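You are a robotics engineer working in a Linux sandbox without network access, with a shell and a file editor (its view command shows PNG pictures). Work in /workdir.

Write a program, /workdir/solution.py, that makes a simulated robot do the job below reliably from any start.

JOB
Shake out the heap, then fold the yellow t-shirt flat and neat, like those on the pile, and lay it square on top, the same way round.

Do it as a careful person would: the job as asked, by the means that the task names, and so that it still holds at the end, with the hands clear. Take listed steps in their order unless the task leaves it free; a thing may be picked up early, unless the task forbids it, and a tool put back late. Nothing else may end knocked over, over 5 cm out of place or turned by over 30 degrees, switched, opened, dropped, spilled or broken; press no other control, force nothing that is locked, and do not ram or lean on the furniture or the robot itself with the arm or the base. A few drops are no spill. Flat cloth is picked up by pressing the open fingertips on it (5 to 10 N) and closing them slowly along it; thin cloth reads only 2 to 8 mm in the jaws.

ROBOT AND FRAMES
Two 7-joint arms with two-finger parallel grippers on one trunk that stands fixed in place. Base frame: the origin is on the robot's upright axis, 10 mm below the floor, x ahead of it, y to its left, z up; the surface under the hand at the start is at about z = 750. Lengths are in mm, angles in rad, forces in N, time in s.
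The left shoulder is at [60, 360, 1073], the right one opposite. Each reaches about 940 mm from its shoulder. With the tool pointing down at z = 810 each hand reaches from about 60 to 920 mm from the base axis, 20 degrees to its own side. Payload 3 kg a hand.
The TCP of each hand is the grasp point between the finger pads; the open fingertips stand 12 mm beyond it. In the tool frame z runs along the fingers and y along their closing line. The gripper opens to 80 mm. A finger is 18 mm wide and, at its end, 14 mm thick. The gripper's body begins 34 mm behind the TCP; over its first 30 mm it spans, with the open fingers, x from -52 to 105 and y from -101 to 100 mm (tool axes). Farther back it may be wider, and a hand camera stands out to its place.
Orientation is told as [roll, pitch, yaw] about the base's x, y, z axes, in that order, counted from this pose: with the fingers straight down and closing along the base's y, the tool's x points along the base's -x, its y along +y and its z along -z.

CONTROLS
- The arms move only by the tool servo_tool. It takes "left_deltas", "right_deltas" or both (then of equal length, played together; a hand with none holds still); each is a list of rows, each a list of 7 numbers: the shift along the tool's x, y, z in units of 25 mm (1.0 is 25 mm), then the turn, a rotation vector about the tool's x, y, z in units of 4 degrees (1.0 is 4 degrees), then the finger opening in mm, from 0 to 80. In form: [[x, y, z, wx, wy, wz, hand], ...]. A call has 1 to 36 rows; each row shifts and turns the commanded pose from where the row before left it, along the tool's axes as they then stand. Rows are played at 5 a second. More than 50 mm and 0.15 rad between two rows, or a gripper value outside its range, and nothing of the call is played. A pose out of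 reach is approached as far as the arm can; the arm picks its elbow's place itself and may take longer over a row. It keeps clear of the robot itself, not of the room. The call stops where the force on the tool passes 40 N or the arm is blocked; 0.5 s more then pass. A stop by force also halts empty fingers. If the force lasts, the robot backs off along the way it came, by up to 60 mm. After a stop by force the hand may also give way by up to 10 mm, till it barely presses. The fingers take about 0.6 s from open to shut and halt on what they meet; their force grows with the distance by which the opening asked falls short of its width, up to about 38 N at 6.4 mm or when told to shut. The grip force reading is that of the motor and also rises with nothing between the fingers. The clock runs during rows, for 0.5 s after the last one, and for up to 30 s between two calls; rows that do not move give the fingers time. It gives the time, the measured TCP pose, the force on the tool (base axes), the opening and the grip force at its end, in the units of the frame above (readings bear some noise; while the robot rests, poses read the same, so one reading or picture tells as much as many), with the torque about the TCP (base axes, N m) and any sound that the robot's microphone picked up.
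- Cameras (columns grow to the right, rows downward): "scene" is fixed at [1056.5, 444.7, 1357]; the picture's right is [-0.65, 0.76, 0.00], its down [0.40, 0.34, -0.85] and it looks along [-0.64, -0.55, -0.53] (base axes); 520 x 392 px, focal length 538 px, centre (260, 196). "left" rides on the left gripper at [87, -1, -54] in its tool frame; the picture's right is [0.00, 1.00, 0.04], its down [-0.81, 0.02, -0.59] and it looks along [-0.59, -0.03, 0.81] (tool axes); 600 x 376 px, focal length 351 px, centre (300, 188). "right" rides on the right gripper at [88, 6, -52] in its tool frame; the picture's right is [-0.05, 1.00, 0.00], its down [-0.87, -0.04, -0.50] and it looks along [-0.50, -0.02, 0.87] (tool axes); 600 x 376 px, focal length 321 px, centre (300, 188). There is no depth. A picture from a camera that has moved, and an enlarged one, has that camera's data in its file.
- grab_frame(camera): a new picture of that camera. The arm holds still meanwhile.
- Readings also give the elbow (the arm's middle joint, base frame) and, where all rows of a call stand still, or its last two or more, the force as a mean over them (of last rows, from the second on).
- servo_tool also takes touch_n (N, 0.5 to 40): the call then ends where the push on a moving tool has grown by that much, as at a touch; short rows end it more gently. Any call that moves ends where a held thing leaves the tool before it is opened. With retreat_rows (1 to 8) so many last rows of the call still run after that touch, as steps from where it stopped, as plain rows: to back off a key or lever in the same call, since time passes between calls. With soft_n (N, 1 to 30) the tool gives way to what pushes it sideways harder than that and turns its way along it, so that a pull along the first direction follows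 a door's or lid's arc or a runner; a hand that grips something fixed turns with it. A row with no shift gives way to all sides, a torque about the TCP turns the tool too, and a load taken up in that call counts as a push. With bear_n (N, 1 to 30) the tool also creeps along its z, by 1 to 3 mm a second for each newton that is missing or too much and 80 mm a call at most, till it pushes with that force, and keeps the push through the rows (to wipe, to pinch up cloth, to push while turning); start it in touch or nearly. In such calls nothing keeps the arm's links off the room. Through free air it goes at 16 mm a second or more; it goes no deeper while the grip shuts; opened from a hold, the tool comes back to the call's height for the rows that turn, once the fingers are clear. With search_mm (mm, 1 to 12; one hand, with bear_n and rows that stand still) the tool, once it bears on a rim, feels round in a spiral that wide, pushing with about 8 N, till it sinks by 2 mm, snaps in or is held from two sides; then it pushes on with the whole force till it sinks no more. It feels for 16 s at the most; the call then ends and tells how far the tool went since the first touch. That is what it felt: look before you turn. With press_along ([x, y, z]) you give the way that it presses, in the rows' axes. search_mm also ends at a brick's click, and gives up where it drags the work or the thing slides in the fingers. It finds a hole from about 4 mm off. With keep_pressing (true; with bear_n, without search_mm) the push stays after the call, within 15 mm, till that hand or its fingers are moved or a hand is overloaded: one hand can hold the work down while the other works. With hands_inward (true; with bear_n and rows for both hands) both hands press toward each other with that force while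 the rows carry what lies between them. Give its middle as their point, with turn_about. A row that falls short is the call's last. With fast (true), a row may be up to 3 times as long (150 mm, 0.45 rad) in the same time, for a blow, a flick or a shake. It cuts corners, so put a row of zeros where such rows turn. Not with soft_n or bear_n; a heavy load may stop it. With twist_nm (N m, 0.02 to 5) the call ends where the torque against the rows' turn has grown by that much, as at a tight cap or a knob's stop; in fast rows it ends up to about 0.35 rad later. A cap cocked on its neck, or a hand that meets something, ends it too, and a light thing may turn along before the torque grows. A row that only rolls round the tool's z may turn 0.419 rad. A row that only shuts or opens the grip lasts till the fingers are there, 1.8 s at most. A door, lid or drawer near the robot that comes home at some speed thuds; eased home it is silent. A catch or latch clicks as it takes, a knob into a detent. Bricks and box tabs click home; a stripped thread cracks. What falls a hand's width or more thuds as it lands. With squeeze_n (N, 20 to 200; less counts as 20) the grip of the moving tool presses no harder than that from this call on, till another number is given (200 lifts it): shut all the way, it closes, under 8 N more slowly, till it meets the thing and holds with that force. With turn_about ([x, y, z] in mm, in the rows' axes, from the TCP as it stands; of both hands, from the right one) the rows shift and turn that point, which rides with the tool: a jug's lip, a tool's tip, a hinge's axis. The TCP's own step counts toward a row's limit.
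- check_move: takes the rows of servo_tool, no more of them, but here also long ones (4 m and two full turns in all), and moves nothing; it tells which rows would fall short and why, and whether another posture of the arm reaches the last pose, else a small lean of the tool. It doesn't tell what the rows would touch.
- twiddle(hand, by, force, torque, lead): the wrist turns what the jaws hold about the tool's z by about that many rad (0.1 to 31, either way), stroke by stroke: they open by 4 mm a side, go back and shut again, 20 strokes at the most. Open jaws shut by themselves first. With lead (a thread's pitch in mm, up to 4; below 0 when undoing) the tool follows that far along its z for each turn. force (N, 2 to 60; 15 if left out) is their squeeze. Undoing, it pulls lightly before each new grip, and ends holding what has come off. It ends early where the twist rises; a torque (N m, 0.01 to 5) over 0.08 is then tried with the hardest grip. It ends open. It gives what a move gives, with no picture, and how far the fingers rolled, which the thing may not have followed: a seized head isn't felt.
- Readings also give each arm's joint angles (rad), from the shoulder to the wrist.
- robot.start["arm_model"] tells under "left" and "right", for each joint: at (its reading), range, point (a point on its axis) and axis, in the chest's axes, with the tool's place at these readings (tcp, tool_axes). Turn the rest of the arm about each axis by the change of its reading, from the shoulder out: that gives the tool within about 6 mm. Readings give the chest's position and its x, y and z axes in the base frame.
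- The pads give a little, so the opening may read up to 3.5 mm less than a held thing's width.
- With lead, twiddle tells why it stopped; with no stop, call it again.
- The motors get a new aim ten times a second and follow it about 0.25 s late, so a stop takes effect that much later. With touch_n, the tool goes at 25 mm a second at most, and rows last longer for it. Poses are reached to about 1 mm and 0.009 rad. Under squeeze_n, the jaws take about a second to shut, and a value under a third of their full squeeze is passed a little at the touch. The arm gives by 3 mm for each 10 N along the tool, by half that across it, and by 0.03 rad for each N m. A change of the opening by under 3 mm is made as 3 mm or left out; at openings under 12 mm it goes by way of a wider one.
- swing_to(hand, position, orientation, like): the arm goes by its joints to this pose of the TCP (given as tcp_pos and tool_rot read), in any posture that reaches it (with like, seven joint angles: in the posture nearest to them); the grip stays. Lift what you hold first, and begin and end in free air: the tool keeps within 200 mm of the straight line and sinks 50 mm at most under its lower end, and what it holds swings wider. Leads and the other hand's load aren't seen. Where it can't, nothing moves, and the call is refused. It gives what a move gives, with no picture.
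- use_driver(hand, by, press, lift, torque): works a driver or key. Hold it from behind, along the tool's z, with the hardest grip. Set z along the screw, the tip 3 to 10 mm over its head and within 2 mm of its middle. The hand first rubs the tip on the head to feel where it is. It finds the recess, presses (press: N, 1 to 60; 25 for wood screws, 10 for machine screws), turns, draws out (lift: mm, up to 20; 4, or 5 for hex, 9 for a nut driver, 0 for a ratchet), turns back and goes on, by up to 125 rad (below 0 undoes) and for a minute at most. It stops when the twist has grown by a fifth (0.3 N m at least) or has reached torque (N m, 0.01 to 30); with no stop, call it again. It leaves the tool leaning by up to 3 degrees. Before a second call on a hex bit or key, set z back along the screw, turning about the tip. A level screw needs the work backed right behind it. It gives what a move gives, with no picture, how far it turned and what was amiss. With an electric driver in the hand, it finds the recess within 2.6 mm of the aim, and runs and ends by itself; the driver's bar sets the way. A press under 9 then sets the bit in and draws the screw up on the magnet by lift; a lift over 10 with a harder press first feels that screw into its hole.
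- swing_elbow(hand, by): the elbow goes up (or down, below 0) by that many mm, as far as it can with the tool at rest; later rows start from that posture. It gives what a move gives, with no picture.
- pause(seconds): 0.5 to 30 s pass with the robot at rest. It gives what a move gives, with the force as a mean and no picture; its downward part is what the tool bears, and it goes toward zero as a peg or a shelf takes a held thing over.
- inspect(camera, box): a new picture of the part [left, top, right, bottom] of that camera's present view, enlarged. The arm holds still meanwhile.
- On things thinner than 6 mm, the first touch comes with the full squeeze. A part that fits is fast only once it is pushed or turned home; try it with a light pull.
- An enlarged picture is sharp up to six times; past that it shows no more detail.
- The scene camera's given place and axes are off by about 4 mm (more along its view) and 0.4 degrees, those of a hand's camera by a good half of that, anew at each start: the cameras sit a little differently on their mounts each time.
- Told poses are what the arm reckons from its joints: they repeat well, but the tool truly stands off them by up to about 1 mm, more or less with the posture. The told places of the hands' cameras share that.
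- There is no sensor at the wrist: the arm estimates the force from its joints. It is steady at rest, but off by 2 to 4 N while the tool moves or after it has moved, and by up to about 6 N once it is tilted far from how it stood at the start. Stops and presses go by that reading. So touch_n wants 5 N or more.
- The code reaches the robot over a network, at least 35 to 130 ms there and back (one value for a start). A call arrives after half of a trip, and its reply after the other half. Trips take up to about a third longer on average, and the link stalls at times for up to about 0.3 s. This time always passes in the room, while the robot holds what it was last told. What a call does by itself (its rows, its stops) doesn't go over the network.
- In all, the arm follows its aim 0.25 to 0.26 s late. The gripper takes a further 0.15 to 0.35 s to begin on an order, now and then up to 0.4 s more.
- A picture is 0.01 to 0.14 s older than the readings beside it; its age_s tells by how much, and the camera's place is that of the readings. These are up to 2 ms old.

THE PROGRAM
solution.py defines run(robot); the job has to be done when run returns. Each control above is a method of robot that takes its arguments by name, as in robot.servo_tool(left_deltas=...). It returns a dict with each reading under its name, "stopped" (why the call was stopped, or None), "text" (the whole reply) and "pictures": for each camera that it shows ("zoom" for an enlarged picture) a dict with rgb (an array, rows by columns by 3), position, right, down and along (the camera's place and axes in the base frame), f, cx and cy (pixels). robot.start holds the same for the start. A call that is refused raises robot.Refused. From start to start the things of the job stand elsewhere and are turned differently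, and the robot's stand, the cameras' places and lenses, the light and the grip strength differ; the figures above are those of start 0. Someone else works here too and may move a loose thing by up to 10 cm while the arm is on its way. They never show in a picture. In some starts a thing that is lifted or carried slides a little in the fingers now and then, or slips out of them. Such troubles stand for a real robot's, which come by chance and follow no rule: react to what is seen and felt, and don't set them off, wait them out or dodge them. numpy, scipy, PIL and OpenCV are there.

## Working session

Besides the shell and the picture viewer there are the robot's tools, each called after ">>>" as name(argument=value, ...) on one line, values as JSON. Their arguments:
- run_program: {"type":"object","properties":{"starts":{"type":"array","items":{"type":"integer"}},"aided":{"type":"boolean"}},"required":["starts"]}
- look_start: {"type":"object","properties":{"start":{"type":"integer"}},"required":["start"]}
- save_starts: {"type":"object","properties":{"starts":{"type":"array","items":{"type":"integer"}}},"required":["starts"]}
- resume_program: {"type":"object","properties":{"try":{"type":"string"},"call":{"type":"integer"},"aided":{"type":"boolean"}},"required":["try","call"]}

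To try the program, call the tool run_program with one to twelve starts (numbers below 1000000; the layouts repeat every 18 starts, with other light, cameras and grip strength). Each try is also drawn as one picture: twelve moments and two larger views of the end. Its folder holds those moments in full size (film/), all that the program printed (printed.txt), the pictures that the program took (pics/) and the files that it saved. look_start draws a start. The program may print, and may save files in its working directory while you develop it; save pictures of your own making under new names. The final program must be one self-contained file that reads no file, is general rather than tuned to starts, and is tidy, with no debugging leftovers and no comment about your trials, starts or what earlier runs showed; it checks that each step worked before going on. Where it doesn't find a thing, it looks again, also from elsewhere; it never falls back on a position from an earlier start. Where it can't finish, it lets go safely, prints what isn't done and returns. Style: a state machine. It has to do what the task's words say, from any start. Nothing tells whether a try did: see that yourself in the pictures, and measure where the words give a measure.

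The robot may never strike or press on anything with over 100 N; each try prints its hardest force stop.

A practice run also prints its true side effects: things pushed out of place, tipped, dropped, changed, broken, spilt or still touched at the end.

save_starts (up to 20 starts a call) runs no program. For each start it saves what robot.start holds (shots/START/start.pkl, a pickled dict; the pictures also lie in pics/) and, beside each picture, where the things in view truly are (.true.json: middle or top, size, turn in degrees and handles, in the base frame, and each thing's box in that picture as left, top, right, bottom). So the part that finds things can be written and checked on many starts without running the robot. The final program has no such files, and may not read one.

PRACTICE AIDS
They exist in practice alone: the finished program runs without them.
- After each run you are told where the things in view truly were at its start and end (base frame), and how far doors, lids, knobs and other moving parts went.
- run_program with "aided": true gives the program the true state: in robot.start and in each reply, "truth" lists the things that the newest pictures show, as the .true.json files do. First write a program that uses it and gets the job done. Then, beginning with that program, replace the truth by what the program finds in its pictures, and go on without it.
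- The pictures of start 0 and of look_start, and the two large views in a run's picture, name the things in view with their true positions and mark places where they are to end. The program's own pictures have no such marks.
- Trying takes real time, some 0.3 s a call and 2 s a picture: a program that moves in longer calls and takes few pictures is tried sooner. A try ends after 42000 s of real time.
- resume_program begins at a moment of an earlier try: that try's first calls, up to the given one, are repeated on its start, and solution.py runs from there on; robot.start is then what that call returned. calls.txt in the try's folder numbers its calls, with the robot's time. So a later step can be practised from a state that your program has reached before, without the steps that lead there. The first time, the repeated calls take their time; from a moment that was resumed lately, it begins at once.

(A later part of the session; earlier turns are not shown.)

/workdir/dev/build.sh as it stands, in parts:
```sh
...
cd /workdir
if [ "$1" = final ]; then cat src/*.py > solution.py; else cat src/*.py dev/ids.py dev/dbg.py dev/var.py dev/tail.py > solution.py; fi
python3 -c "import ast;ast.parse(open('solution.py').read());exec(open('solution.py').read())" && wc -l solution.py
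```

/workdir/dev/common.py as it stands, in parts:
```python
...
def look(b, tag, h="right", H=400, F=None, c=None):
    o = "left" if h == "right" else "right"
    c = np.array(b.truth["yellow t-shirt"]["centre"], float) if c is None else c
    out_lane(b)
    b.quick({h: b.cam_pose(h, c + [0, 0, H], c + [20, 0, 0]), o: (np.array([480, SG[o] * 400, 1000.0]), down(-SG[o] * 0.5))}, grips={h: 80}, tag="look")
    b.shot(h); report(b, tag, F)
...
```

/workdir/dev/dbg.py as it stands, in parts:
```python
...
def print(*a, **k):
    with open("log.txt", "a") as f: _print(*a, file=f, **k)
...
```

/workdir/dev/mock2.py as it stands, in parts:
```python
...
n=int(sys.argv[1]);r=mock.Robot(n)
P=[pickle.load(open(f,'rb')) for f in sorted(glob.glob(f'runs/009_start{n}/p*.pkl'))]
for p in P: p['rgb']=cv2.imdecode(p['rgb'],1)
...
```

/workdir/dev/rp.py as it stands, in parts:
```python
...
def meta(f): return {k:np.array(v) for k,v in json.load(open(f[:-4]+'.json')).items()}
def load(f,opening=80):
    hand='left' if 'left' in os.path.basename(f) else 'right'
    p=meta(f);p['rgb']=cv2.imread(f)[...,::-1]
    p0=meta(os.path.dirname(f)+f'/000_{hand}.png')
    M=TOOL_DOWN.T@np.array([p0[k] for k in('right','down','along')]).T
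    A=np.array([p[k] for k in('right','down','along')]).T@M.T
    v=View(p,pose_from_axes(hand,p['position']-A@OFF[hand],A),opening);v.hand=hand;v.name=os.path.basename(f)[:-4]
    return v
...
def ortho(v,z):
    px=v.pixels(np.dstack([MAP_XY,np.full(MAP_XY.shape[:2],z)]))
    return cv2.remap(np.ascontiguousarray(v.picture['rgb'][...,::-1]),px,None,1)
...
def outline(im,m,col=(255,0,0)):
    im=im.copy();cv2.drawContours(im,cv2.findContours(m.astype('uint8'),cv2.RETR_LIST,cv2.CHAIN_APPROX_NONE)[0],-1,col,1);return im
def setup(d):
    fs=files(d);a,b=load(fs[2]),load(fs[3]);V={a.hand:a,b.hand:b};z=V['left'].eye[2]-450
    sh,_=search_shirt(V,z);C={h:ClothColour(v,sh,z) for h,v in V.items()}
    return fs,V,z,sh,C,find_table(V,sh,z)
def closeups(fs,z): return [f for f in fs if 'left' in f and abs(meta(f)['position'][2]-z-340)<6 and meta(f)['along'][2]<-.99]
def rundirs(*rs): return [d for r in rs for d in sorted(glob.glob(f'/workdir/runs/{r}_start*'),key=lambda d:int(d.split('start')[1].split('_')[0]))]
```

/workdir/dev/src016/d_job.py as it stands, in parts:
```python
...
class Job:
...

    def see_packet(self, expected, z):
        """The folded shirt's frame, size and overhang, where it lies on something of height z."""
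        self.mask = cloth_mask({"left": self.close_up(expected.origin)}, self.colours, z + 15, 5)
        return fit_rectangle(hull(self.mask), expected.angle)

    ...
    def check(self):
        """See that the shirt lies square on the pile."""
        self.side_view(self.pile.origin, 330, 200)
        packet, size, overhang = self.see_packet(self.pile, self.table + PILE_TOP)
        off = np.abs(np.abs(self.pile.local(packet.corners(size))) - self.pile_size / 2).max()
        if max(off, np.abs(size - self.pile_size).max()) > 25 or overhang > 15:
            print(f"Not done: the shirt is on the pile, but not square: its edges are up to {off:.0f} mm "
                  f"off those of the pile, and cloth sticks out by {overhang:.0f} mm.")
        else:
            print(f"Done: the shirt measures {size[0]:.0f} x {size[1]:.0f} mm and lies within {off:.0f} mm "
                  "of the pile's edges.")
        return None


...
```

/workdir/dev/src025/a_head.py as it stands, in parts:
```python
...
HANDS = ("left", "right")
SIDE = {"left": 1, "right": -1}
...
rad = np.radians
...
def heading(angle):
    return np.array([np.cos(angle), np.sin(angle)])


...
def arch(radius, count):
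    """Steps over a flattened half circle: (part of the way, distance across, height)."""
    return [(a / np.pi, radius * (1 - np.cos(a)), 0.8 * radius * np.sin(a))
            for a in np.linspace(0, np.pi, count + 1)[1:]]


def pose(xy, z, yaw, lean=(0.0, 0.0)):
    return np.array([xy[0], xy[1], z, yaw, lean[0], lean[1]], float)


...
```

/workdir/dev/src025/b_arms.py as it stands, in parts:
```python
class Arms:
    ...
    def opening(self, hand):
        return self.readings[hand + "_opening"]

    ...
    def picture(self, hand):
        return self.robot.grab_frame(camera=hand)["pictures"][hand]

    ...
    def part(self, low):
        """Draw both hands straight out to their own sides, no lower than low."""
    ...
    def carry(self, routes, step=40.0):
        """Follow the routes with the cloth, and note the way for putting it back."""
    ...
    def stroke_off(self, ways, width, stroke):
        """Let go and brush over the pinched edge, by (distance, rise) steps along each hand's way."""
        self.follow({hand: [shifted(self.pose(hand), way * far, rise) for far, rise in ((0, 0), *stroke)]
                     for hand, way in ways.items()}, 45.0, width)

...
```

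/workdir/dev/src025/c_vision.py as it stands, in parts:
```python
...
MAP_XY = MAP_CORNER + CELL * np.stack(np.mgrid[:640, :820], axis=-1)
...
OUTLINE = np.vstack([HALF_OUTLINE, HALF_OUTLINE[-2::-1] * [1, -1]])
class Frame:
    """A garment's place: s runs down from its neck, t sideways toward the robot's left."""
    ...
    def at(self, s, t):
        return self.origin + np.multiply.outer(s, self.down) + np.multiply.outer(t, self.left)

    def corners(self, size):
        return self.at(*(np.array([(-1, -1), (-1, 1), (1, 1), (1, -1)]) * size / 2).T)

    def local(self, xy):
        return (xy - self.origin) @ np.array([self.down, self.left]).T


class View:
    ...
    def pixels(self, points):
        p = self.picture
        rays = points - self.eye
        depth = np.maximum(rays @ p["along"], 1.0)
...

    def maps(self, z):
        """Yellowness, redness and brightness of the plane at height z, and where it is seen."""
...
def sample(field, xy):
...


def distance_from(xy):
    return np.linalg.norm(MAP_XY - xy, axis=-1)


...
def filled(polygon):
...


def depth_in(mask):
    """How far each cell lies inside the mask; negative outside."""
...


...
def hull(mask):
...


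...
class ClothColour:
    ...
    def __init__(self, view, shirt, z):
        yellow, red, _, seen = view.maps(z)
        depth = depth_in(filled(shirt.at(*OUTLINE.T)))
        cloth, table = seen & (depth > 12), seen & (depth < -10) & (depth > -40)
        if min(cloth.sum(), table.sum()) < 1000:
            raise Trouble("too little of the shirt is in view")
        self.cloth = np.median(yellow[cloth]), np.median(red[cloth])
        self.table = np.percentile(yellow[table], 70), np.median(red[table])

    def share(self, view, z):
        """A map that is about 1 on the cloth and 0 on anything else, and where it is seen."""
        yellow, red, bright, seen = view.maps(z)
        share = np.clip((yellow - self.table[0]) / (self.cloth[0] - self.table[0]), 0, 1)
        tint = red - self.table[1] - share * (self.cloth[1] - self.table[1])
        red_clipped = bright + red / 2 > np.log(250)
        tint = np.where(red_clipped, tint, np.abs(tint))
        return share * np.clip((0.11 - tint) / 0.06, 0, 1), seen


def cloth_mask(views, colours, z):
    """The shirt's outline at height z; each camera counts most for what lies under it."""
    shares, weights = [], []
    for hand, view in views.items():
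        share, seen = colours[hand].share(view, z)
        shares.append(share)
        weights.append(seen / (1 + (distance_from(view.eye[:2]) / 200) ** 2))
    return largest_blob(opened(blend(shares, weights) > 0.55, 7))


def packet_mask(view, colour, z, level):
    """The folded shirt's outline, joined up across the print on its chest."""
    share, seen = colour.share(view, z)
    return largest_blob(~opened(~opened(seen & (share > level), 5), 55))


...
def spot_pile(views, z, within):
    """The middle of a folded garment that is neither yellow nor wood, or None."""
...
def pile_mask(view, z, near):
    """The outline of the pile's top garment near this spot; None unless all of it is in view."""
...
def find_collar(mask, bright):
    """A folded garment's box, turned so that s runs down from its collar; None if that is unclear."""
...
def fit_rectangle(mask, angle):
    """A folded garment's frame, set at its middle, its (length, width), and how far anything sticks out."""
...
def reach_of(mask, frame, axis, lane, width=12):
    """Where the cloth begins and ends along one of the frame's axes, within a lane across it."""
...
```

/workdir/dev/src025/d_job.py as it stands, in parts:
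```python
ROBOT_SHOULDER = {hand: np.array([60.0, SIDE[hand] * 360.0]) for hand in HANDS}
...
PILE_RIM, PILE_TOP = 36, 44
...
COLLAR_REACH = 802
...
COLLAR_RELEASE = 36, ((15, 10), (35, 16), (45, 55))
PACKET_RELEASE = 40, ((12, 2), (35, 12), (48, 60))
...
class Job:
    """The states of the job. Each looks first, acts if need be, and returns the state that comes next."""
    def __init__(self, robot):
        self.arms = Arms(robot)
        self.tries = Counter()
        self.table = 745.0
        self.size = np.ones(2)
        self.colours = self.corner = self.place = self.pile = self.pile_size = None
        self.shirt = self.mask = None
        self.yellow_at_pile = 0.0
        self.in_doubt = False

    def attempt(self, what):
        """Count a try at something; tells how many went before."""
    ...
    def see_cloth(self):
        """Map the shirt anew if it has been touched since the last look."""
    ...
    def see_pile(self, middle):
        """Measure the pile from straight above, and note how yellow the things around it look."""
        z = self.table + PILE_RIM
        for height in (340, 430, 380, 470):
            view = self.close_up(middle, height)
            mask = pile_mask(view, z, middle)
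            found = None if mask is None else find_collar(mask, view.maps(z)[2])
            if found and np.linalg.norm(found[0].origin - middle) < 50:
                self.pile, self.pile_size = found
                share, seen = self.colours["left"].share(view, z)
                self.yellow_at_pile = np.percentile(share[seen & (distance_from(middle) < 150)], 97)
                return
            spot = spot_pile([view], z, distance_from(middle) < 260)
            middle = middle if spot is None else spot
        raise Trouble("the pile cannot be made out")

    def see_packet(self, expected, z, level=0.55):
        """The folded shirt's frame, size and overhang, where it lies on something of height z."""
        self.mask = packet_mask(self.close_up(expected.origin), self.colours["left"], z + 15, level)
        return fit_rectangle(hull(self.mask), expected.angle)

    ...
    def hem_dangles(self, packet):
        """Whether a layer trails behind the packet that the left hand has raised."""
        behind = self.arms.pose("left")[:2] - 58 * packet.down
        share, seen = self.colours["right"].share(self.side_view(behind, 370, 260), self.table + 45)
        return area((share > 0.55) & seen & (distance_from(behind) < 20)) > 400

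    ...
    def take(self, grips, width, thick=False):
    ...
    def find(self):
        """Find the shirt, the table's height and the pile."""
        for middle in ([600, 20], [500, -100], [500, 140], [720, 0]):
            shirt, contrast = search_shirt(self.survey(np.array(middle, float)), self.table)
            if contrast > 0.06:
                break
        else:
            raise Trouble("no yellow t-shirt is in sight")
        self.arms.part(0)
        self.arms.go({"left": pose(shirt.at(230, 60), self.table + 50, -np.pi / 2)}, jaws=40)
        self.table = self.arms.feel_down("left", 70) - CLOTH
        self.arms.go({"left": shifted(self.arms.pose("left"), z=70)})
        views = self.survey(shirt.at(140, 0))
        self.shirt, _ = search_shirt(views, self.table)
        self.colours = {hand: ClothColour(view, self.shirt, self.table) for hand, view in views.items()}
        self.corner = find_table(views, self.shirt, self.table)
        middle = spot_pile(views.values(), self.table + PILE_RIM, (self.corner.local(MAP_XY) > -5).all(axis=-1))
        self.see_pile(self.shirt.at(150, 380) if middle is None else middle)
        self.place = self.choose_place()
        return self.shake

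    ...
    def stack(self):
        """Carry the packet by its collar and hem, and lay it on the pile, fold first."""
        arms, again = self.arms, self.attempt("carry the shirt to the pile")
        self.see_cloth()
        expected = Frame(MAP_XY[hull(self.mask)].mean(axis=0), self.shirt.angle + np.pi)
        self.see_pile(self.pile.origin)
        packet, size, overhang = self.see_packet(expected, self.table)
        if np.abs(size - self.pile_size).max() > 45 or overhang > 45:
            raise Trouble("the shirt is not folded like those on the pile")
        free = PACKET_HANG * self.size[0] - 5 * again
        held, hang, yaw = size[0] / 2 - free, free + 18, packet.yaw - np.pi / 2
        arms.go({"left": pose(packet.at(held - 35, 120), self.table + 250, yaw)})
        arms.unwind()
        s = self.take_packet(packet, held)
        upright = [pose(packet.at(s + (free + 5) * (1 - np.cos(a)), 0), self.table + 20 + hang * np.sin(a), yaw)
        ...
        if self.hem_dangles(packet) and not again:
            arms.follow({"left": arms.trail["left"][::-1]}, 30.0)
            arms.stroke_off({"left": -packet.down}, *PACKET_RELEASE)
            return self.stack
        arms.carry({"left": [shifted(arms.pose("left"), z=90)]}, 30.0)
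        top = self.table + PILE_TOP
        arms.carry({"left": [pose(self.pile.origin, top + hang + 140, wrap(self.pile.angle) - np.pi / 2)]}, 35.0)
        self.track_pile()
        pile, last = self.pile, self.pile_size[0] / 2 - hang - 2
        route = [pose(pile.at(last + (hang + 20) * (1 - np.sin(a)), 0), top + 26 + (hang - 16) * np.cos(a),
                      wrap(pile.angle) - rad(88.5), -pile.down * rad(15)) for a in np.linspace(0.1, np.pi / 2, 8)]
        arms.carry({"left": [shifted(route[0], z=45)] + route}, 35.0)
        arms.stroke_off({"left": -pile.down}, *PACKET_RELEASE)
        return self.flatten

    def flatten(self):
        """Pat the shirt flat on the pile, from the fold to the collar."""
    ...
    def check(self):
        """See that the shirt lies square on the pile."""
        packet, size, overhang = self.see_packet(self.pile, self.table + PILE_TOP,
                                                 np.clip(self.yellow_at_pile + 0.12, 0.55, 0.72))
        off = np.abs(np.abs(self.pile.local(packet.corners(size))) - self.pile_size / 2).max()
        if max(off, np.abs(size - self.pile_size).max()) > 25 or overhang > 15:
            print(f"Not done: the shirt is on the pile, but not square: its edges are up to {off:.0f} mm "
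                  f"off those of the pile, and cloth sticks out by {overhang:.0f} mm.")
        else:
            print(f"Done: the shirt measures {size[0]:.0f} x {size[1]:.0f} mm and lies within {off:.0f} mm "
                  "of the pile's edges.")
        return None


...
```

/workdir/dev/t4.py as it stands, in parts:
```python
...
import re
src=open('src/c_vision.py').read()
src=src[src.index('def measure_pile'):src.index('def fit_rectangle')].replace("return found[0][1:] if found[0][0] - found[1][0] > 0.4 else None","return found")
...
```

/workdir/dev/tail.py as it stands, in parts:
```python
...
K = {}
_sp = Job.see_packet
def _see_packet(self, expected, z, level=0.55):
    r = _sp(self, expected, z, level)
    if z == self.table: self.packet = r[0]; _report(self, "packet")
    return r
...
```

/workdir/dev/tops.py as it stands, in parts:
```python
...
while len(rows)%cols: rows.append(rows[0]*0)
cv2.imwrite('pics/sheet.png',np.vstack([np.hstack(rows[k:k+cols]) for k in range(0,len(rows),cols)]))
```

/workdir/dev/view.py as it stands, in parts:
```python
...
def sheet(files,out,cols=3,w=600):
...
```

```bash
cd /workdir && python3 - <<'E'
def edit(p,pairs):
    s=open(p).read()
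    for a,b in pairs:
        assert s.count(a)==1,(a,s.count(a))
        s=s.replace(a,b)
    open(p,'w').write(s)
edit('src/c_vision.py',[
('''        self.table = np.percentile(yellow[table], 70), np.median(red[table])

    def share(self, view, z):
        """A map that is about 1 on the cloth and 0 on anything else, and where it is seen."""
''','''        self.table = np.percentile(yellow[table], 70), np.median(red[table])
        self.backdrop = np.zeros(seen.shape, np.float32)

    def likeness(self, view, z):
'''),
('''        return share * np.clip((0.11 - tint) / 0.06, 0, 1), seen
''','''        return share * np.clip((0.11 - tint) / 0.06, 0, 1), seen

    def discount(self, view, z, bare, region):
        """Note how much like the cloth a bare part of this region looks; from now on that counts as none."""
        likeness, seen = self.likeness(view, z)
        if (seen & bare).any():
            level = min(np.percentile(likeness[seen & bare], 97), 0.7)
            self.backdrop[region] = np.maximum(self.backdrop[region], level)

    def share(self, view, z):
        """A map that is about 1 on the cloth and 0 on anything else, and where it is seen."""
        likeness, seen = self.likeness(view, z)
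        return np.maximum(likeness - self.backdrop, 0) / (1 - self.backdrop), seen
'''),
('def packet_mask(view, colour, z, level):','def packet_mask(view, colour, z):'),
('(share > level)','(share > 0.55)'),
])
edit('src/d_job.py',[
('        self.yellow_at_pile = 0.0\n',''),
('''                share, seen = self.colours["left"].share(view, z)
                self.yellow_at_pile = np.percentile(share[seen & (distance_from(middle) < 150)], 97)
                return
''','''                return view
'''),
('"""Measure the pile from straight above, and note how yellow the things around it look."""','"""Measure the pile from straight above; gives the view that showed it."""'),
('def see_packet(self, expected, z, level=0.55):','def see_packet(self, expected, z):'),
(', z + 15, level)',', z + 15)'),
('''self.see_packet(self.pile, self.table + PILE_TOP,
                                                 np.clip(self.yellow_at_pile + 0.12, 0.55, 0.72))''','self.see_packet(self.pile, self.table + PILE_TOP)'),
('''        middle = spot_pile(views.values(), self.table + PILE_RIM, (self.corner.local(MAP_XY) > -5).all(axis=-1))
''','''        inland = self.corner.local(MAP_XY).min(axis=-1)
        floor = (inland < -6) & (inland > -80) & (depth_in(filled(self.shirt.at(*OUTLINE.T))) < -25)
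        for hand, view in views.items():
            self.colours[hand].discount(view, self.table, floor, inland < 6)
        middle = spot_pile(views.values(), self.table + PILE_RIM, inland > -5)
'''),
('''        self.see_pile(self.pile.origin)
        packet''','''        bare_pile = self.see_pile(self.pile.origin)
        packet'''),
('''        arms.stroke_off({"left": -pile.down}, *PACKET_RELEASE)
''','''        arms.stroke_off({"left": -pile.down}, *PACKET_RELEASE)
        reach = distance_from(pile.origin)
        self.colours["left"].discount(bare_pile, top, reach < 150, reach < 300)
'''),
])
E
cat > dev/ed.py <<'E'
def edit(p,pairs):
    s=open(p).read()
    for a,b in pairs:
        assert s.count(a)==1,(a,s.count(a))
        s=s.replace(a,b)
    open(p,'w').write(s)
E
cat > dev/fin.py <<'E'
import sys;sys.path.insert(0,'dev')
from rp import *
ims=[];R=[]
for d in rundirs(*sys.argv[1:]):
    n=d.split('start')[1]
    fs,V,z,sh,C,cor=setup(d);inl=cor.local(MAP_XY).min(axis=-1)
    C['left'].discount(V['left'],z,(inl<-6)&(inl>-80)&(depth_in(filled(sh.at(*OUTLINE.T)))<-25),inl<6)
    cu=closeups(fs,z);pk=[f for f in cu if meta(f)['position'][1]<200]
    if not pk: print(n,'no packet');continue
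    v0=load(fs[fs.index(pk[-1])-1]);v=load(pk[-1]);v1=load(fs[-1])
    pm=pile_mask(v0,z+36,v0.eye[:2]);P,ps=find_collar(pm,v0.maps(z+36)[2])
    m=packet_mask(v,C['left'],z+15);F,s,o=fit_rectangle(hull(m),0)
    r=distance_from(P.origin);C['left'].discount(v0,z+44,r<150,r<300)
    m1=packet_mask(v1,C['left'],z+59);F1,s1,o1=fit_rectangle(hull(m1),P.angle);c=P.local(F1.origin)
    off=np.abs(np.abs(P.local(F1.corners(s1)))-ps/2).max()
    e=[c[0]-s1[0]/2+ps[0]/2,c[0]+s1[0]/2-ps[0]/2,c[1],np.degrees(F1.angle-P.angle)]
    print(f'{n:>7} pile {ps[0]:.0f}x{ps[1]:.0f} packet {s[0]:.0f}x{s[1]:.0f} o{o:.0f} final {s1[0]:.0f}x{s1[1]:.0f} o{o1:.0f} collar {e[0]:+.0f} fold {e[1]:+.0f} side {e[2]:+.0f} ang {e[3]:+.1f} off {off:.0f}')
    if off<60: R.append(e)
    def cut(v,z,F,ms):
        im=ortho(v,z)
        for m_,col in ms: im=outline(im,m_,col)
        return im
    def rot(v,z,F,ms,n=230,r=125):
        g=np.linspace(r,-r,n);xy=F.origin+g[:,None,None]*heading(F.angle)+g[None,:,None]*heading(F.angle+np.pi/2)
        im=cv2.remap(np.ascontiguousarray(v.picture['rgb'][...,::-1]),v.pixels(np.dstack([xy,np.full((n,n),z)])),None,1)
        for m_,col in ms: im=outline(im,sample(m_,xy)>.5,col)
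        return im
    a=rot(v,z+15,F,[(m,(255,0,0))] if os.environ.get('M') else []);cv2.putText(a,n,(2,14),0,.5,(255,0,0),2)
    ims+=[a,rot(v1,z+59,P,[(pm,(0,0,255))]+([(m1,(255,0,0))] if os.environ.get('M') else []))]
print('mean',np.mean(R,0).round(1),'sd',np.std(R,0).round(1))
sheet(ims,'pics/sheet.png',8,230)
E
python3 dev/fin.py 023; M=1 python3 dev/fin.py 025
```

```text
      1 pile 170x158 packet 173x163 o5 final 170x160 o2 collar -6 fold -6 side -4 ang -1.3 off 8
      2 pile 172x161 packet 164x175 o6 final 166x173 o6 collar +8 fold +2 side +3 ang -0.2 off 9
      3 pile 169x157 packet 170x154 o4 final 179x145 o7 collar +2 fold +12 side +0 ang -9.1 off 22
      4 pile 170x158 packet 163x151 o6 final 162x139 o2 collar +14 fold +6 side +4 ang -1.1 off 15
      6 pile 169x157 packet 159x150 o4 final 165x147 o4 collar +4 fold +0 side -2 ang -3.5 off 12
      7 pile 168x156 packet 167x157 o3 final 169x157 o5 collar +2 fold +3 side -2 ang -4.1 off 8
      8 pile 167x154 packet 159x157 o4 final 156x152 o4 collar +8 fold -3 side -2 ang +0.7 off 9
      9 pile 170x158 packet 149x161 o2 final 170x151 o7 collar -4 fold -4 side -1 ang -1.4 off 6
     10 pile 168x156 packet 154x157 o1 final 154x148 o4 collar +17 fold +3 side +2 ang +1.2 off 18
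     11 pile 167x156 packet 155x155 o2 final 164x153 o4 collar +6 fold +3 side -1 ang +0.3 off 7
     17 pile 170x158 packet 158x169 o5 final 171x163 o5 collar -1 fold +0 side -3 ang +2.5 off 10
    101 pile 170x158 packet 158x155 o3 final 170x146 o5 collar +3 fold +3 side -2 ang -0.1 off 8
mean [ 4.6  1.7 -0.6 -1.3] sd [6.4 4.5 2.4 2.9]
   3600 pile 168x157 packet 163x171 o5 final 159x167 o5 collar +11 fold +2 side -0 ang +4.2 off 18
   4214 pile 169x158 packet 171x161 o5 final 163x160 o5 collar +1 fold -6 side -3 ang -1.1 off 7
   7781 pile 167x155 packet 168x166 o2 final 153x200 o48 collar +120 fold +106 side -342 ang +42.3 off 390
   9115 pile 173x160 packet 155x170 o3 final 170x164 o3 collar -5 fold -8 side -0 ang -2.5 off 12
  12342 pile 168x155 packet 150x151 o1 final 161x148 o3 collar -1 fold -8 side +1 ang -2.3 off 11
  20011 pile 169x157 packet 158x149 o3 final 160x145 o3 collar +8 fold -1 side -0 ang -1.4 off 10
  31460 pile 167x155 packet 162x163 o2 final 163x162 o4 collar +1 fold -2 side -2 ang -0.2 off 6
  45033 pile 172x160 packet 166x169 o5 final 172x166 o2 collar -6 fold -5 side -1 ang +1.5 off 8
  58804 pile 167x155 packet 159x149 o3 final 150x142 o6 collar +20 fold +3 side -0 ang -4.3 off 25
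  66621 pile 169x157 packet 158x170 o3 final 161x165 o5 collar +6 fold -2 side -2 ang -1.8 off 9
  81112 pile 172x160 packet 164x170 o4 final 159x163 o4 collar +15 fold +2 side +0 ang +2.6 off 18
  93428 pile 173x160 packet 152x166 o3 final 166x148 o4 collar +9 fold +2 side +7 ang -2.9 off 18
mean [ 5.3 -2.1 -0.1 -0.7] sd [7.8 3.9 2.5 2.4]
```

View /workdir/pics/sheet.png

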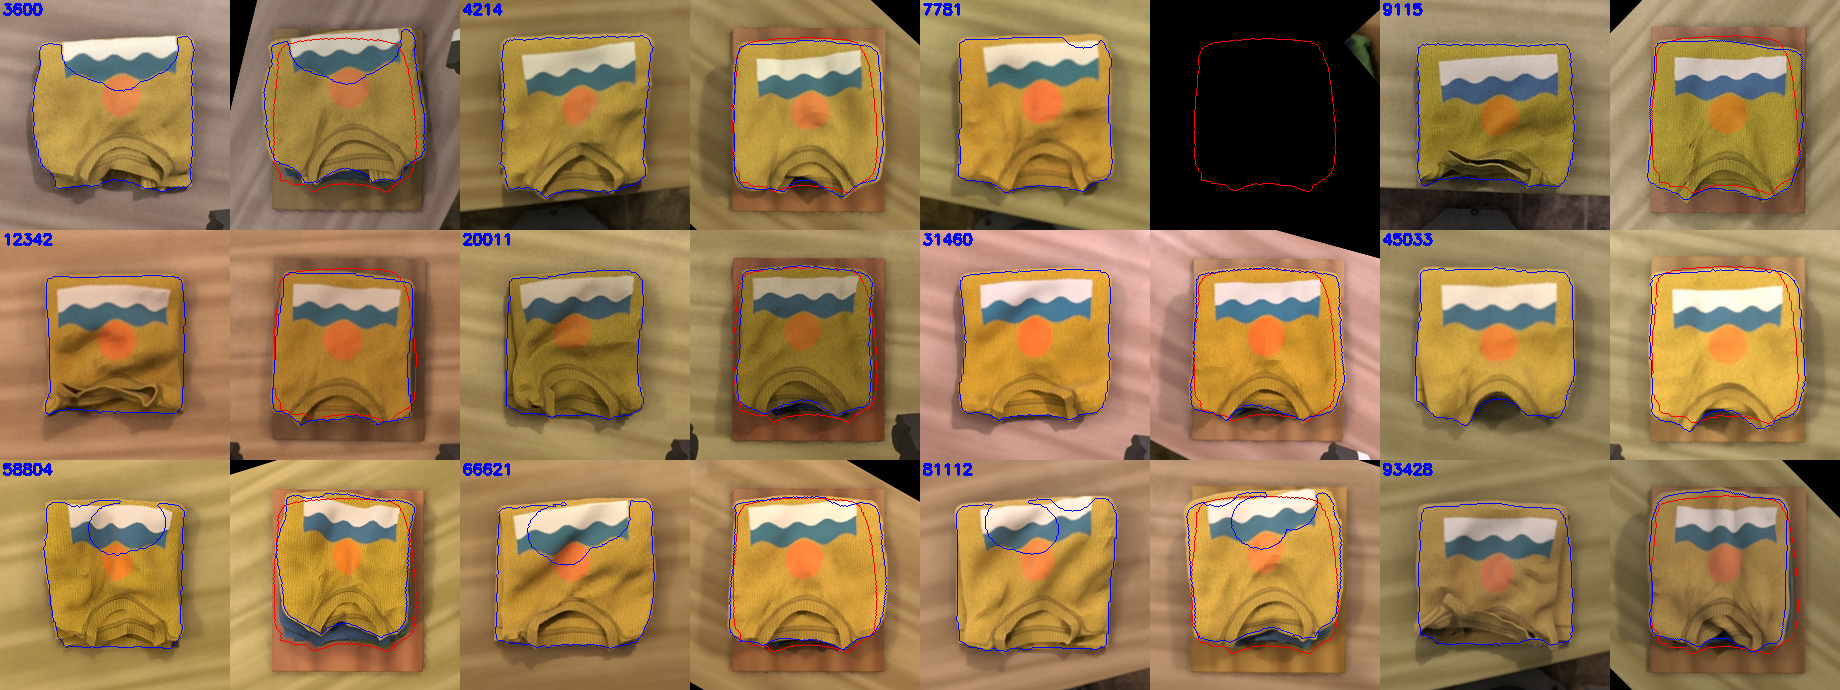

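```bash
cd /workdir && ls; for r in $(ls runs | cut -d_ -f1 | sort -u); do d=$(ls -d runs/${r}_* | head -1); echo "$r n=$(ls -d runs/${r}_* | wc -l) $(grep -hE -A1 'def (stack|carry_|lay_on|fold_half|half|transfer|to_pile)' $d/solution.py | grep '"""' | tr -s ' ' | tr -d '"\n' | cut -c1-230)"; done
```

```text
dev
mont.py
pics
runs
shots
solution.py
src
start0
tr.py
002 n=1 
004 n=1 
005 n=2 
007 n=6 
008 n=12 
009 n=12 
010 n=12  Turn the collar end over onto the hem, so that the chest lies on top. Carry the packet by its collar end and lay it on the pile, fold first.
011 n=12  Turn the collar end over onto the hem, so that the chest lies on top. Carry the packet by its collar end and lay it on the pile, fold first.
012 n=12  Turn the collar end over onto the hem, so that the chest lies on top. Carry the packet by its collar end and lay it on the pile, fold first.
013 n=12  Turn the collar end over onto the hem, so that the chest lies on top. Carry the packet by its collar end and lay it on the pile, fold first.
014 n=12  Turn the collar end over onto the hem, so that the chest lies on top. Carry the packet by one end and lay it on the pile, the other end first.
015 n=12  Turn the collar end over onto the hem, so that the chest lies on top. Carry the packet by its collar and hem, and lay it on the pile, fold first.
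016 n=12  Turn the collar end over onto the hem, so that the chest lies on top. Carry the packet by its collar and hem, and lay it on the pile, fold first.
017 n=12  Turn the collar end over onto the hem, so that the chest lies on top. Carry the packet by its collar and hem, and lay it on the pile, fold first.
018 n=12  Turn the collar end over onto the hem, so that the chest lies on top. Carry the packet by its collar and hem, and lay it on the pile, fold first.
019 n=12  Turn the collar end over onto the hem, so that the chest lies on top. Carry the packet by its collar and hem, and lay it on the pile, fold first.
020 n=12  Turn the collar end over onto the hem, so that the chest lies on top. Carry the packet by its collar and hem, and lay it on the pile, fold first.
021 n=12  Turn the collar end over onto the hem, so that the chest lies on top. Carry the packet by its collar and hem, and lay it on the pile, fold first.
022 n=12  Turn the collar end over onto the hem, so that the chest lies on top. Carry the packet by its collar and hem, and lay it on the pile, fold first.
023 n=12  Turn the collar end over onto the hem, so that the chest lies on top. Carry the packet by its collar and hem, and lay it on the pile, fold first.
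024 n=12  Turn the collar end over onto the hem, so that the chest lies on top. Carry the packet by its collar and hem, and lay it on the pile, fold first.
025 n=12  Turn the collar end over onto the hem, so that the chest lies on top. Carry the packet by its collar and hem, and lay it on the pile, fold first.grep: runs/002_start1/solution.py: No such file or directory
```

```bash
cd /workdir && d=$(ls -d runs/014_* | head -1); grep -A42 '    def stack' $d/solution.py | cut -c1-170; grep -B2 -A2 '^VARIANTS' $d/solution.py | cut -c1-300; W=2000 python3 dev/tops.py 014 200 stack:left:1 check:left:-1
```

```text
    def stack(self):
        """Carry the packet by one end and lay it on the pile, the other end first."""
        arms, packet, by = self.arms, self.packet, K["by"]
        bite = K["fold_bite"] if by > 0 else K["carry_bite"]
        width = bite + 19
        self.see_pile(self.pile.origin)
        arms.unwind()
        edge = self.packet_size[0] / 2 if by > 0 else reach_of(self.mask, packet, 0, 0)[0]
        hang = self.packet_size[0] - K["inset"][by]
        yaw = packet.yaw - np.pi / 2
        out = by * packet.down
        grip = pose(packet.at(edge - by * (bite - width / 2), 0), self.table + 20.5, yaw, out * rad(K["tilt"]))
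        arms.go({"left": shifted(grip, z=70)}, jaws=width)
        arms.pinch({"left": grip}, width, 9, K["steps"])
        arms.carry({"left": [shifted(grip, -out * 25, 60),
                             pose(grip[:2] - out * 90, self.table + hang + 90, yaw)]}, 30.0)
        pile, top = self.pile, self.table + 44
        yaw = wrap(pile.angle - np.pi / 2, -np.pi / 2)
        out, last = by * pile.down, self.pile_size[0] / 2 - K["inset"][by]
        for lean in (K["lean"], 0, -10):
            lean = out * rad(lean)
            first = -self.pile_size[0] / 2 - (20 if by > 0 else 0)
            route = [pose(pile.origin + out * first, top + hang + 45, yaw, lean)]
            route += [pose(pile.origin + out * (first + (last - first) * np.sin(a)), top + K["pile_end"] + (hang + 5 - K["pile_end"]) * np.cos(a), yaw, lean)
                      for a in np.linspace(0.15, np.pi / 2, 8)]
            if arms.can_follow({"left": route + [shifted(route[-1], out * 40, 60)]}):
                break
        arms.carry({"left": route[:1]}, 35.0)
        self.peek()
        arms.carry({"left": route[1:]}, 35.0)
        self.view("left")
        arms.stroke_off({"left": out}, K["pile_open"], K["pile_path"])
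        return self.check

    def peek(self):
        self.arms.go({"right": self.arms.camera_pose("right", np.r_[self.pile.origin + [-40, -440], self.table + 230], np.r_[self.pile.origin, self.table + 110], np.pi / 
        self.view("right")

    def check(self):
        self.arms.go({"left": shifted(self.arms.pose("left"), z=90)})
        self.view("right")
        self.arms.go({"right": pose((480, -380), self.table + 280, np.pi / 2)})
        self.arms.unwind()
            return rep
        return call
VARIANTS={"all":dict(),
3:dict(), 4:dict(sweep=1), 101:dict(sweep_z=7), 137:dict(sweep=1,by=-1), 8:dict(bite=20), 1:dict(bite=21), 5:dict(), 119:dict(by=-1,carry_bite=46),
2:dict(), 6:dict(fold_bite=40), 7:dict(fold_bite=24), 15:dict(by=-1,carry_bite=46)}
```

View /workdir/pics/sheet.png

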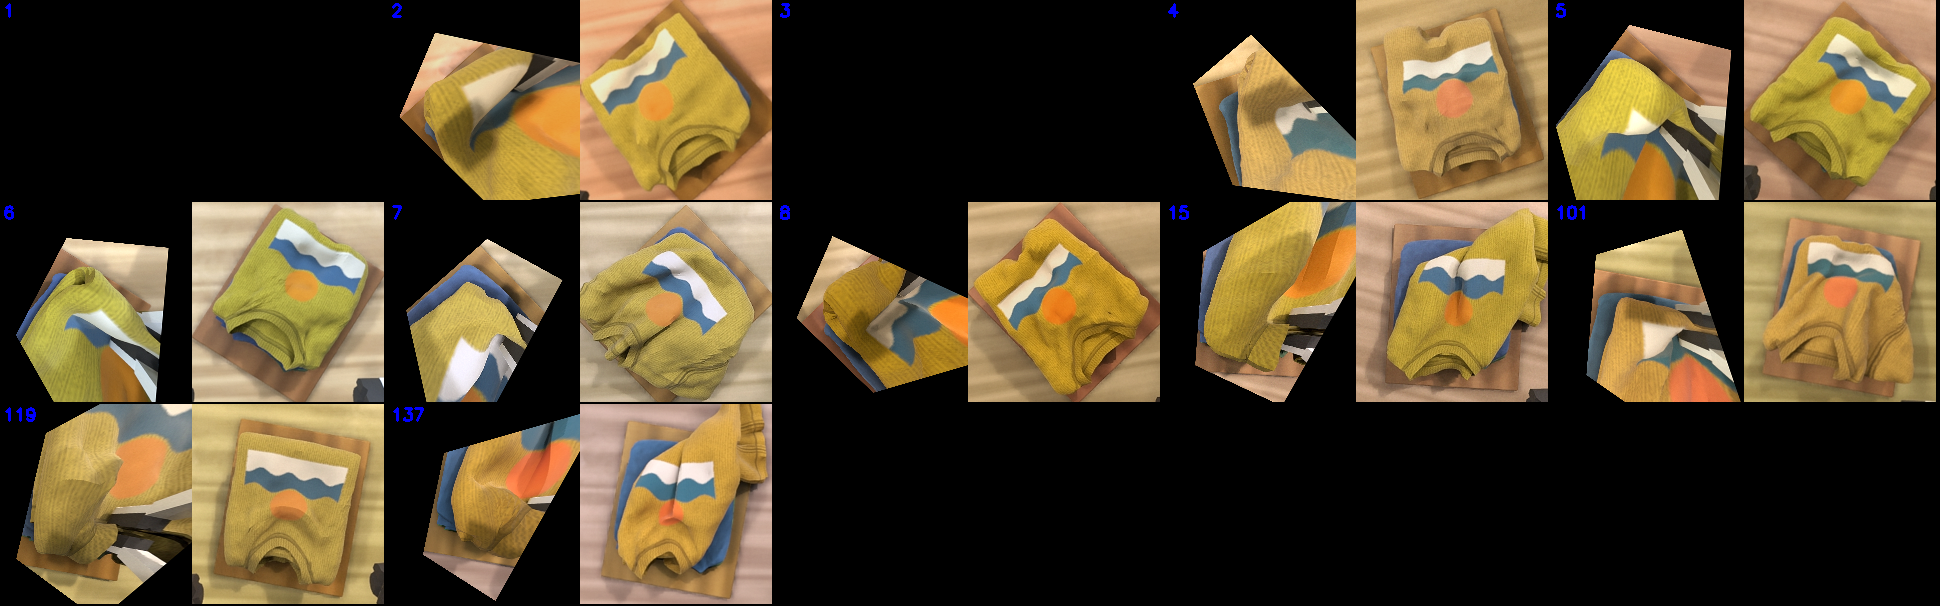

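```bash
cd /workdir && python3 - <<'E'
import sys;sys.path.insert(0,'dev')
from ed import edit
edit('src/d_job.py',[('self.pile_size[0] / 2 - hang - 2','self.pile_size[0] / 2 - hang - 6')])
edit('dev/tail.py',[('def _see_packet(self, expected, z, level=0.55):','def _see_packet(self, expected, z):\n    if z == self.table and K.get("way") == "B": expected = Frame(expected.origin, np.pi)'),('_sp(self, expected, z, level)','_sp(self, expected, z)')])
E
cp -r src dev/src026
cat > dev/var.py <<'E'
B=dict(way="B");C=dict(way="C")
VARIANTS={"all":dict(),0:C,2:C,16:C,3:C,4:C,8:C,101:C, 12:B,6:B,10:B,17:B,9:B}
_old_half = Job.fold_half
def _hands(self, frame, s, middle, z, tilt=0.0, t=58):
    return {hand: pose(frame.at(s, middle + side * t), z, frame.yaw - side * np.pi / 2, side * frame.left * rad(23.5) + frame.down * tilt) for hand, side in SIDE.items()}
def _route(steps): return {hand: [s[hand] for s in steps] for hand in HANDS}
def fold_half(self):
    """Fold the hem up."""
    if not K.get("way"): return _old_half(self)
    self.see_cloth()
    strip, size, _ = fit_rectangle(hull(self.mask), self.shirt.angle)
    if size[0] < self.pile_size[0] + 50:
        if K["way"] == "B" or self.tries["turned"]: return self.stack
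        mask = self.mask; self.packet, size, _ = Job.see_packet(self, strip, self.table); packet = self.packet
        self.arms.part(self.table + 170)
        bite = 32 + 2 * self.attempt("turn the packet over"); width = bite + 18
        edge = np.mean([reach_of(self.mask, packet, 0, t)[0] for t in (-58, 58)])
        s = edge + bite - width / 2; free = size[0] / 2 - edge - bite
        self.take(_hands(self, packet, s, 0, 8, -rad(7)), width, thick=True)
        print("## openings", [self.arms.opening(h) for h in HANDS])
        end = s + 2 * free
        end -= max(0, 50 - min(self.corner.local(packet.at(end, t))[0] for t in (-40, 40)))
        steps = [_hands(self, packet, s + (free + 5) * (1 - np.cos(a)), 0, self.table + 20 + (free + 18) * np.sin(a), t=57.5) for a in np.linspace(0.3, 1.4, 6)]
        steps += [_hands(self, packet, end - (free + 20) * (1 - np.sin(a)), 0, self.table + 32 + (free + 6) * np.cos(a), t=57.5) for a in np.linspace(0.1, np.pi / 2, 8)]
        self.arms.carry(_route(steps))
        self.arms.stroke_off({hand: packet.down for hand in HANDS}, *COLLAR_RELEASE)
        self.tries["turned"] += 1
        return self.fold_half
    strip, _, _ = fit_rectangle(self.mask, self.shirt.angle)
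    self.shirt = shirt = Frame(strip.at(reach_of(self.mask, strip, 0, 0)[0], 0), strip.angle)
    length = np.mean([reach_of(self.mask, shirt, 0, t)[1] for t in (-58, 58)])
    middle = reach_of(self.mask, shirt, 1, length - 25).mean()
    stretch = max(np.linalg.norm(shirt.at(-10, side * 58) - ROBOT_SHOULDER[hand]) for hand, side in SIDE.items())
    pull = max(0, stretch - COLLAR_REACH)
    bite = 24 + 2 * self.attempt("fold the shirt in half"); width = bite + 14
    s = length - bite + width / 2
    self.take(_hands(self, shirt, s, middle, 4.5, rad(3)), width, thick=True)
    steps = [_hands(self, shirt, s + pull, middle, self.table + 30, t=57.5)]
    steps += [_hands(self, shirt, s + pull - across, middle * (1 - part), self.table + 20 + up + 16 * part, t=57.5) for part, across, up in arch((length - 8) / 2 - bite, 14)]
    self.arms.carry(_route(steps))
    self.arms.stroke_off({hand: -shirt.down for hand in HANDS}, *COLLAR_RELEASE)
    return self.fold_half
Job.fold_half = fold_half
E
dev/build.sh; for n in 0 2 6; do python3 dev/mock2.py $n 2>&1 | tail -9 | cut -c1-150; done
```

```text
1154 solution.py
## fold_half t=91.5 table 750.0 F [780, 0] 180.0 
## packet t=96.7 table 750.0 F [516, 0] 360.0 rect [0, 0] 0.0 size [168, 153] over 0 
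## hem True
## stack t=112.3 table 750.0 F [626, 383] 283.3 
## packet t=120.3 table 750.0 F [516, 0] 360.0 rect [0, 0] 0.0 size [168, 153] over 0 
## hem True
## stack t=148.3 table 750.0 F [626, 383] 283.4 
## check t=180.5 table 750.0 F [626, 383] 283.4 rect [0, 0] 0.2 size [170, 156] over 0 
wall 3
!! TROUBLE find the pile cannot be made out
## find t=134.3 table 748.0 F [517, -39] 16.0 
TROUBLE find the pile cannot be made out
TROUBLE find the pile cannot be made out
TROUBLE find the pile cannot be made out
TROUBLE find the pile cannot be made out
TROUBLE find the pile cannot be made out
TROUBLE find the pile cannot be made out
wall 8
!! TROUBLE find the pile cannot be made out
## find t=134.3 table 750.0 F [523, 14] 356.0 
TROUBLE find the pile cannot be made out
TROUBLE find the pile cannot be made out
TROUBLE find the pile cannot be made out
TROUBLE find the pile cannot be made out
TROUBLE find the pile cannot be made out
TROUBLE find the pile cannot be made out
wall 8
```

```bash
cd /workdir && python3 - <<'E'
import sys;sys.path.insert(0,'dev')
from rp import *
import pickle
ims=[]
for d in rundirs('025'):
    fs,V,z,sh,C,cor=setup(d);inl=cor.local(MAP_XY).min(axis=-1)
    mid=spot_pile(V.values(),z+36,inl>-5)
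    out=[]
    for f in fs[4:]:
        m=meta(f)
        if 'left' in f and m['along'][2]<-.99 and m['position'][1]>220 and f!=fs[-1]:
            v=load(f);pm=pile_mask(v,z+36,v.eye[:2]);fo=None if pm is None else find_collar(pm,v.maps(z+36)[2])
            out.append((v.name[:3],int(v.eye[2]-z),'nomask' if pm is None else 'nocollar' if not fo else int(np.linalg.norm(fo[0].origin-v.eye[:2]))))
            if not fo: im=cv2.imread(f);cv2.putText(im,d.split('start')[1]+' '+v.name,(4,24),0,.8,(0,0,255),2);ims+=[cv2.imread(fs[2]),im]
    print(d.split('start')[1],None if mid is None else mid.round(),out)
for n in (2,6):
    P=[pickle.load(open(f,'rb')) for f in sorted(glob.glob(f'runs/009_start{n}/p*.pkl'))]
    print(n,[p['position'] for p in P][:4])
sheet(ims[:8],'pics/sheet.png',4,400)
E
```

```text
3600 [627. 384.] [('019', 339, 2), ('088', 339, 1), ('116', 339, 0)]
4214 [612. 358.] [('020', 337, 38), ('089', 337, 0)]
7781 [665. 352.] [('020', 341, 17), ('099', 340, 15), ('112', 340, 2), ('124', 340, 0), ('136', 339, 0)]
9115 [672. 432.] [('019', 342, 6), ('088', 341, 2)]
12342 [578. 398.] [('019', 339, 12), ('088', 337, 0)]
20011 [587. 378.] [('019', 341, 'nomask'), ('023', 429, 1), ('102', 339, 1)]
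31460 [577. 404.] [('019', 339, 37), ('089', 339, 0)]
45033 [629. 332.] [('019', 338, 5), ('089', 339, 2), ('115', 337, 2)]
58804 [523. 385.] [('020', 339, 40), ('097', 340, 1)]
66621 [504. 378.] [('019', 340, 23), ('087', 340, 1)]
81112 [493. 348.] [('019', 341, 8), ('089', 341, 1)]
93428 [585. 394.] [('019', 339, 4), ('097', 339, 0)]
2 [array([ 600.3,  159.1, 1198.7]), array([ 600.7, -120.4, 1197.8]), array([ 616. ,  401.4, 1087.1])]
6 [array([ 599.9,  159.5, 1199.7]), array([ 600.3, -119.9, 1200.7]), array([ 645.6,  403.8, 1090.5])]
```

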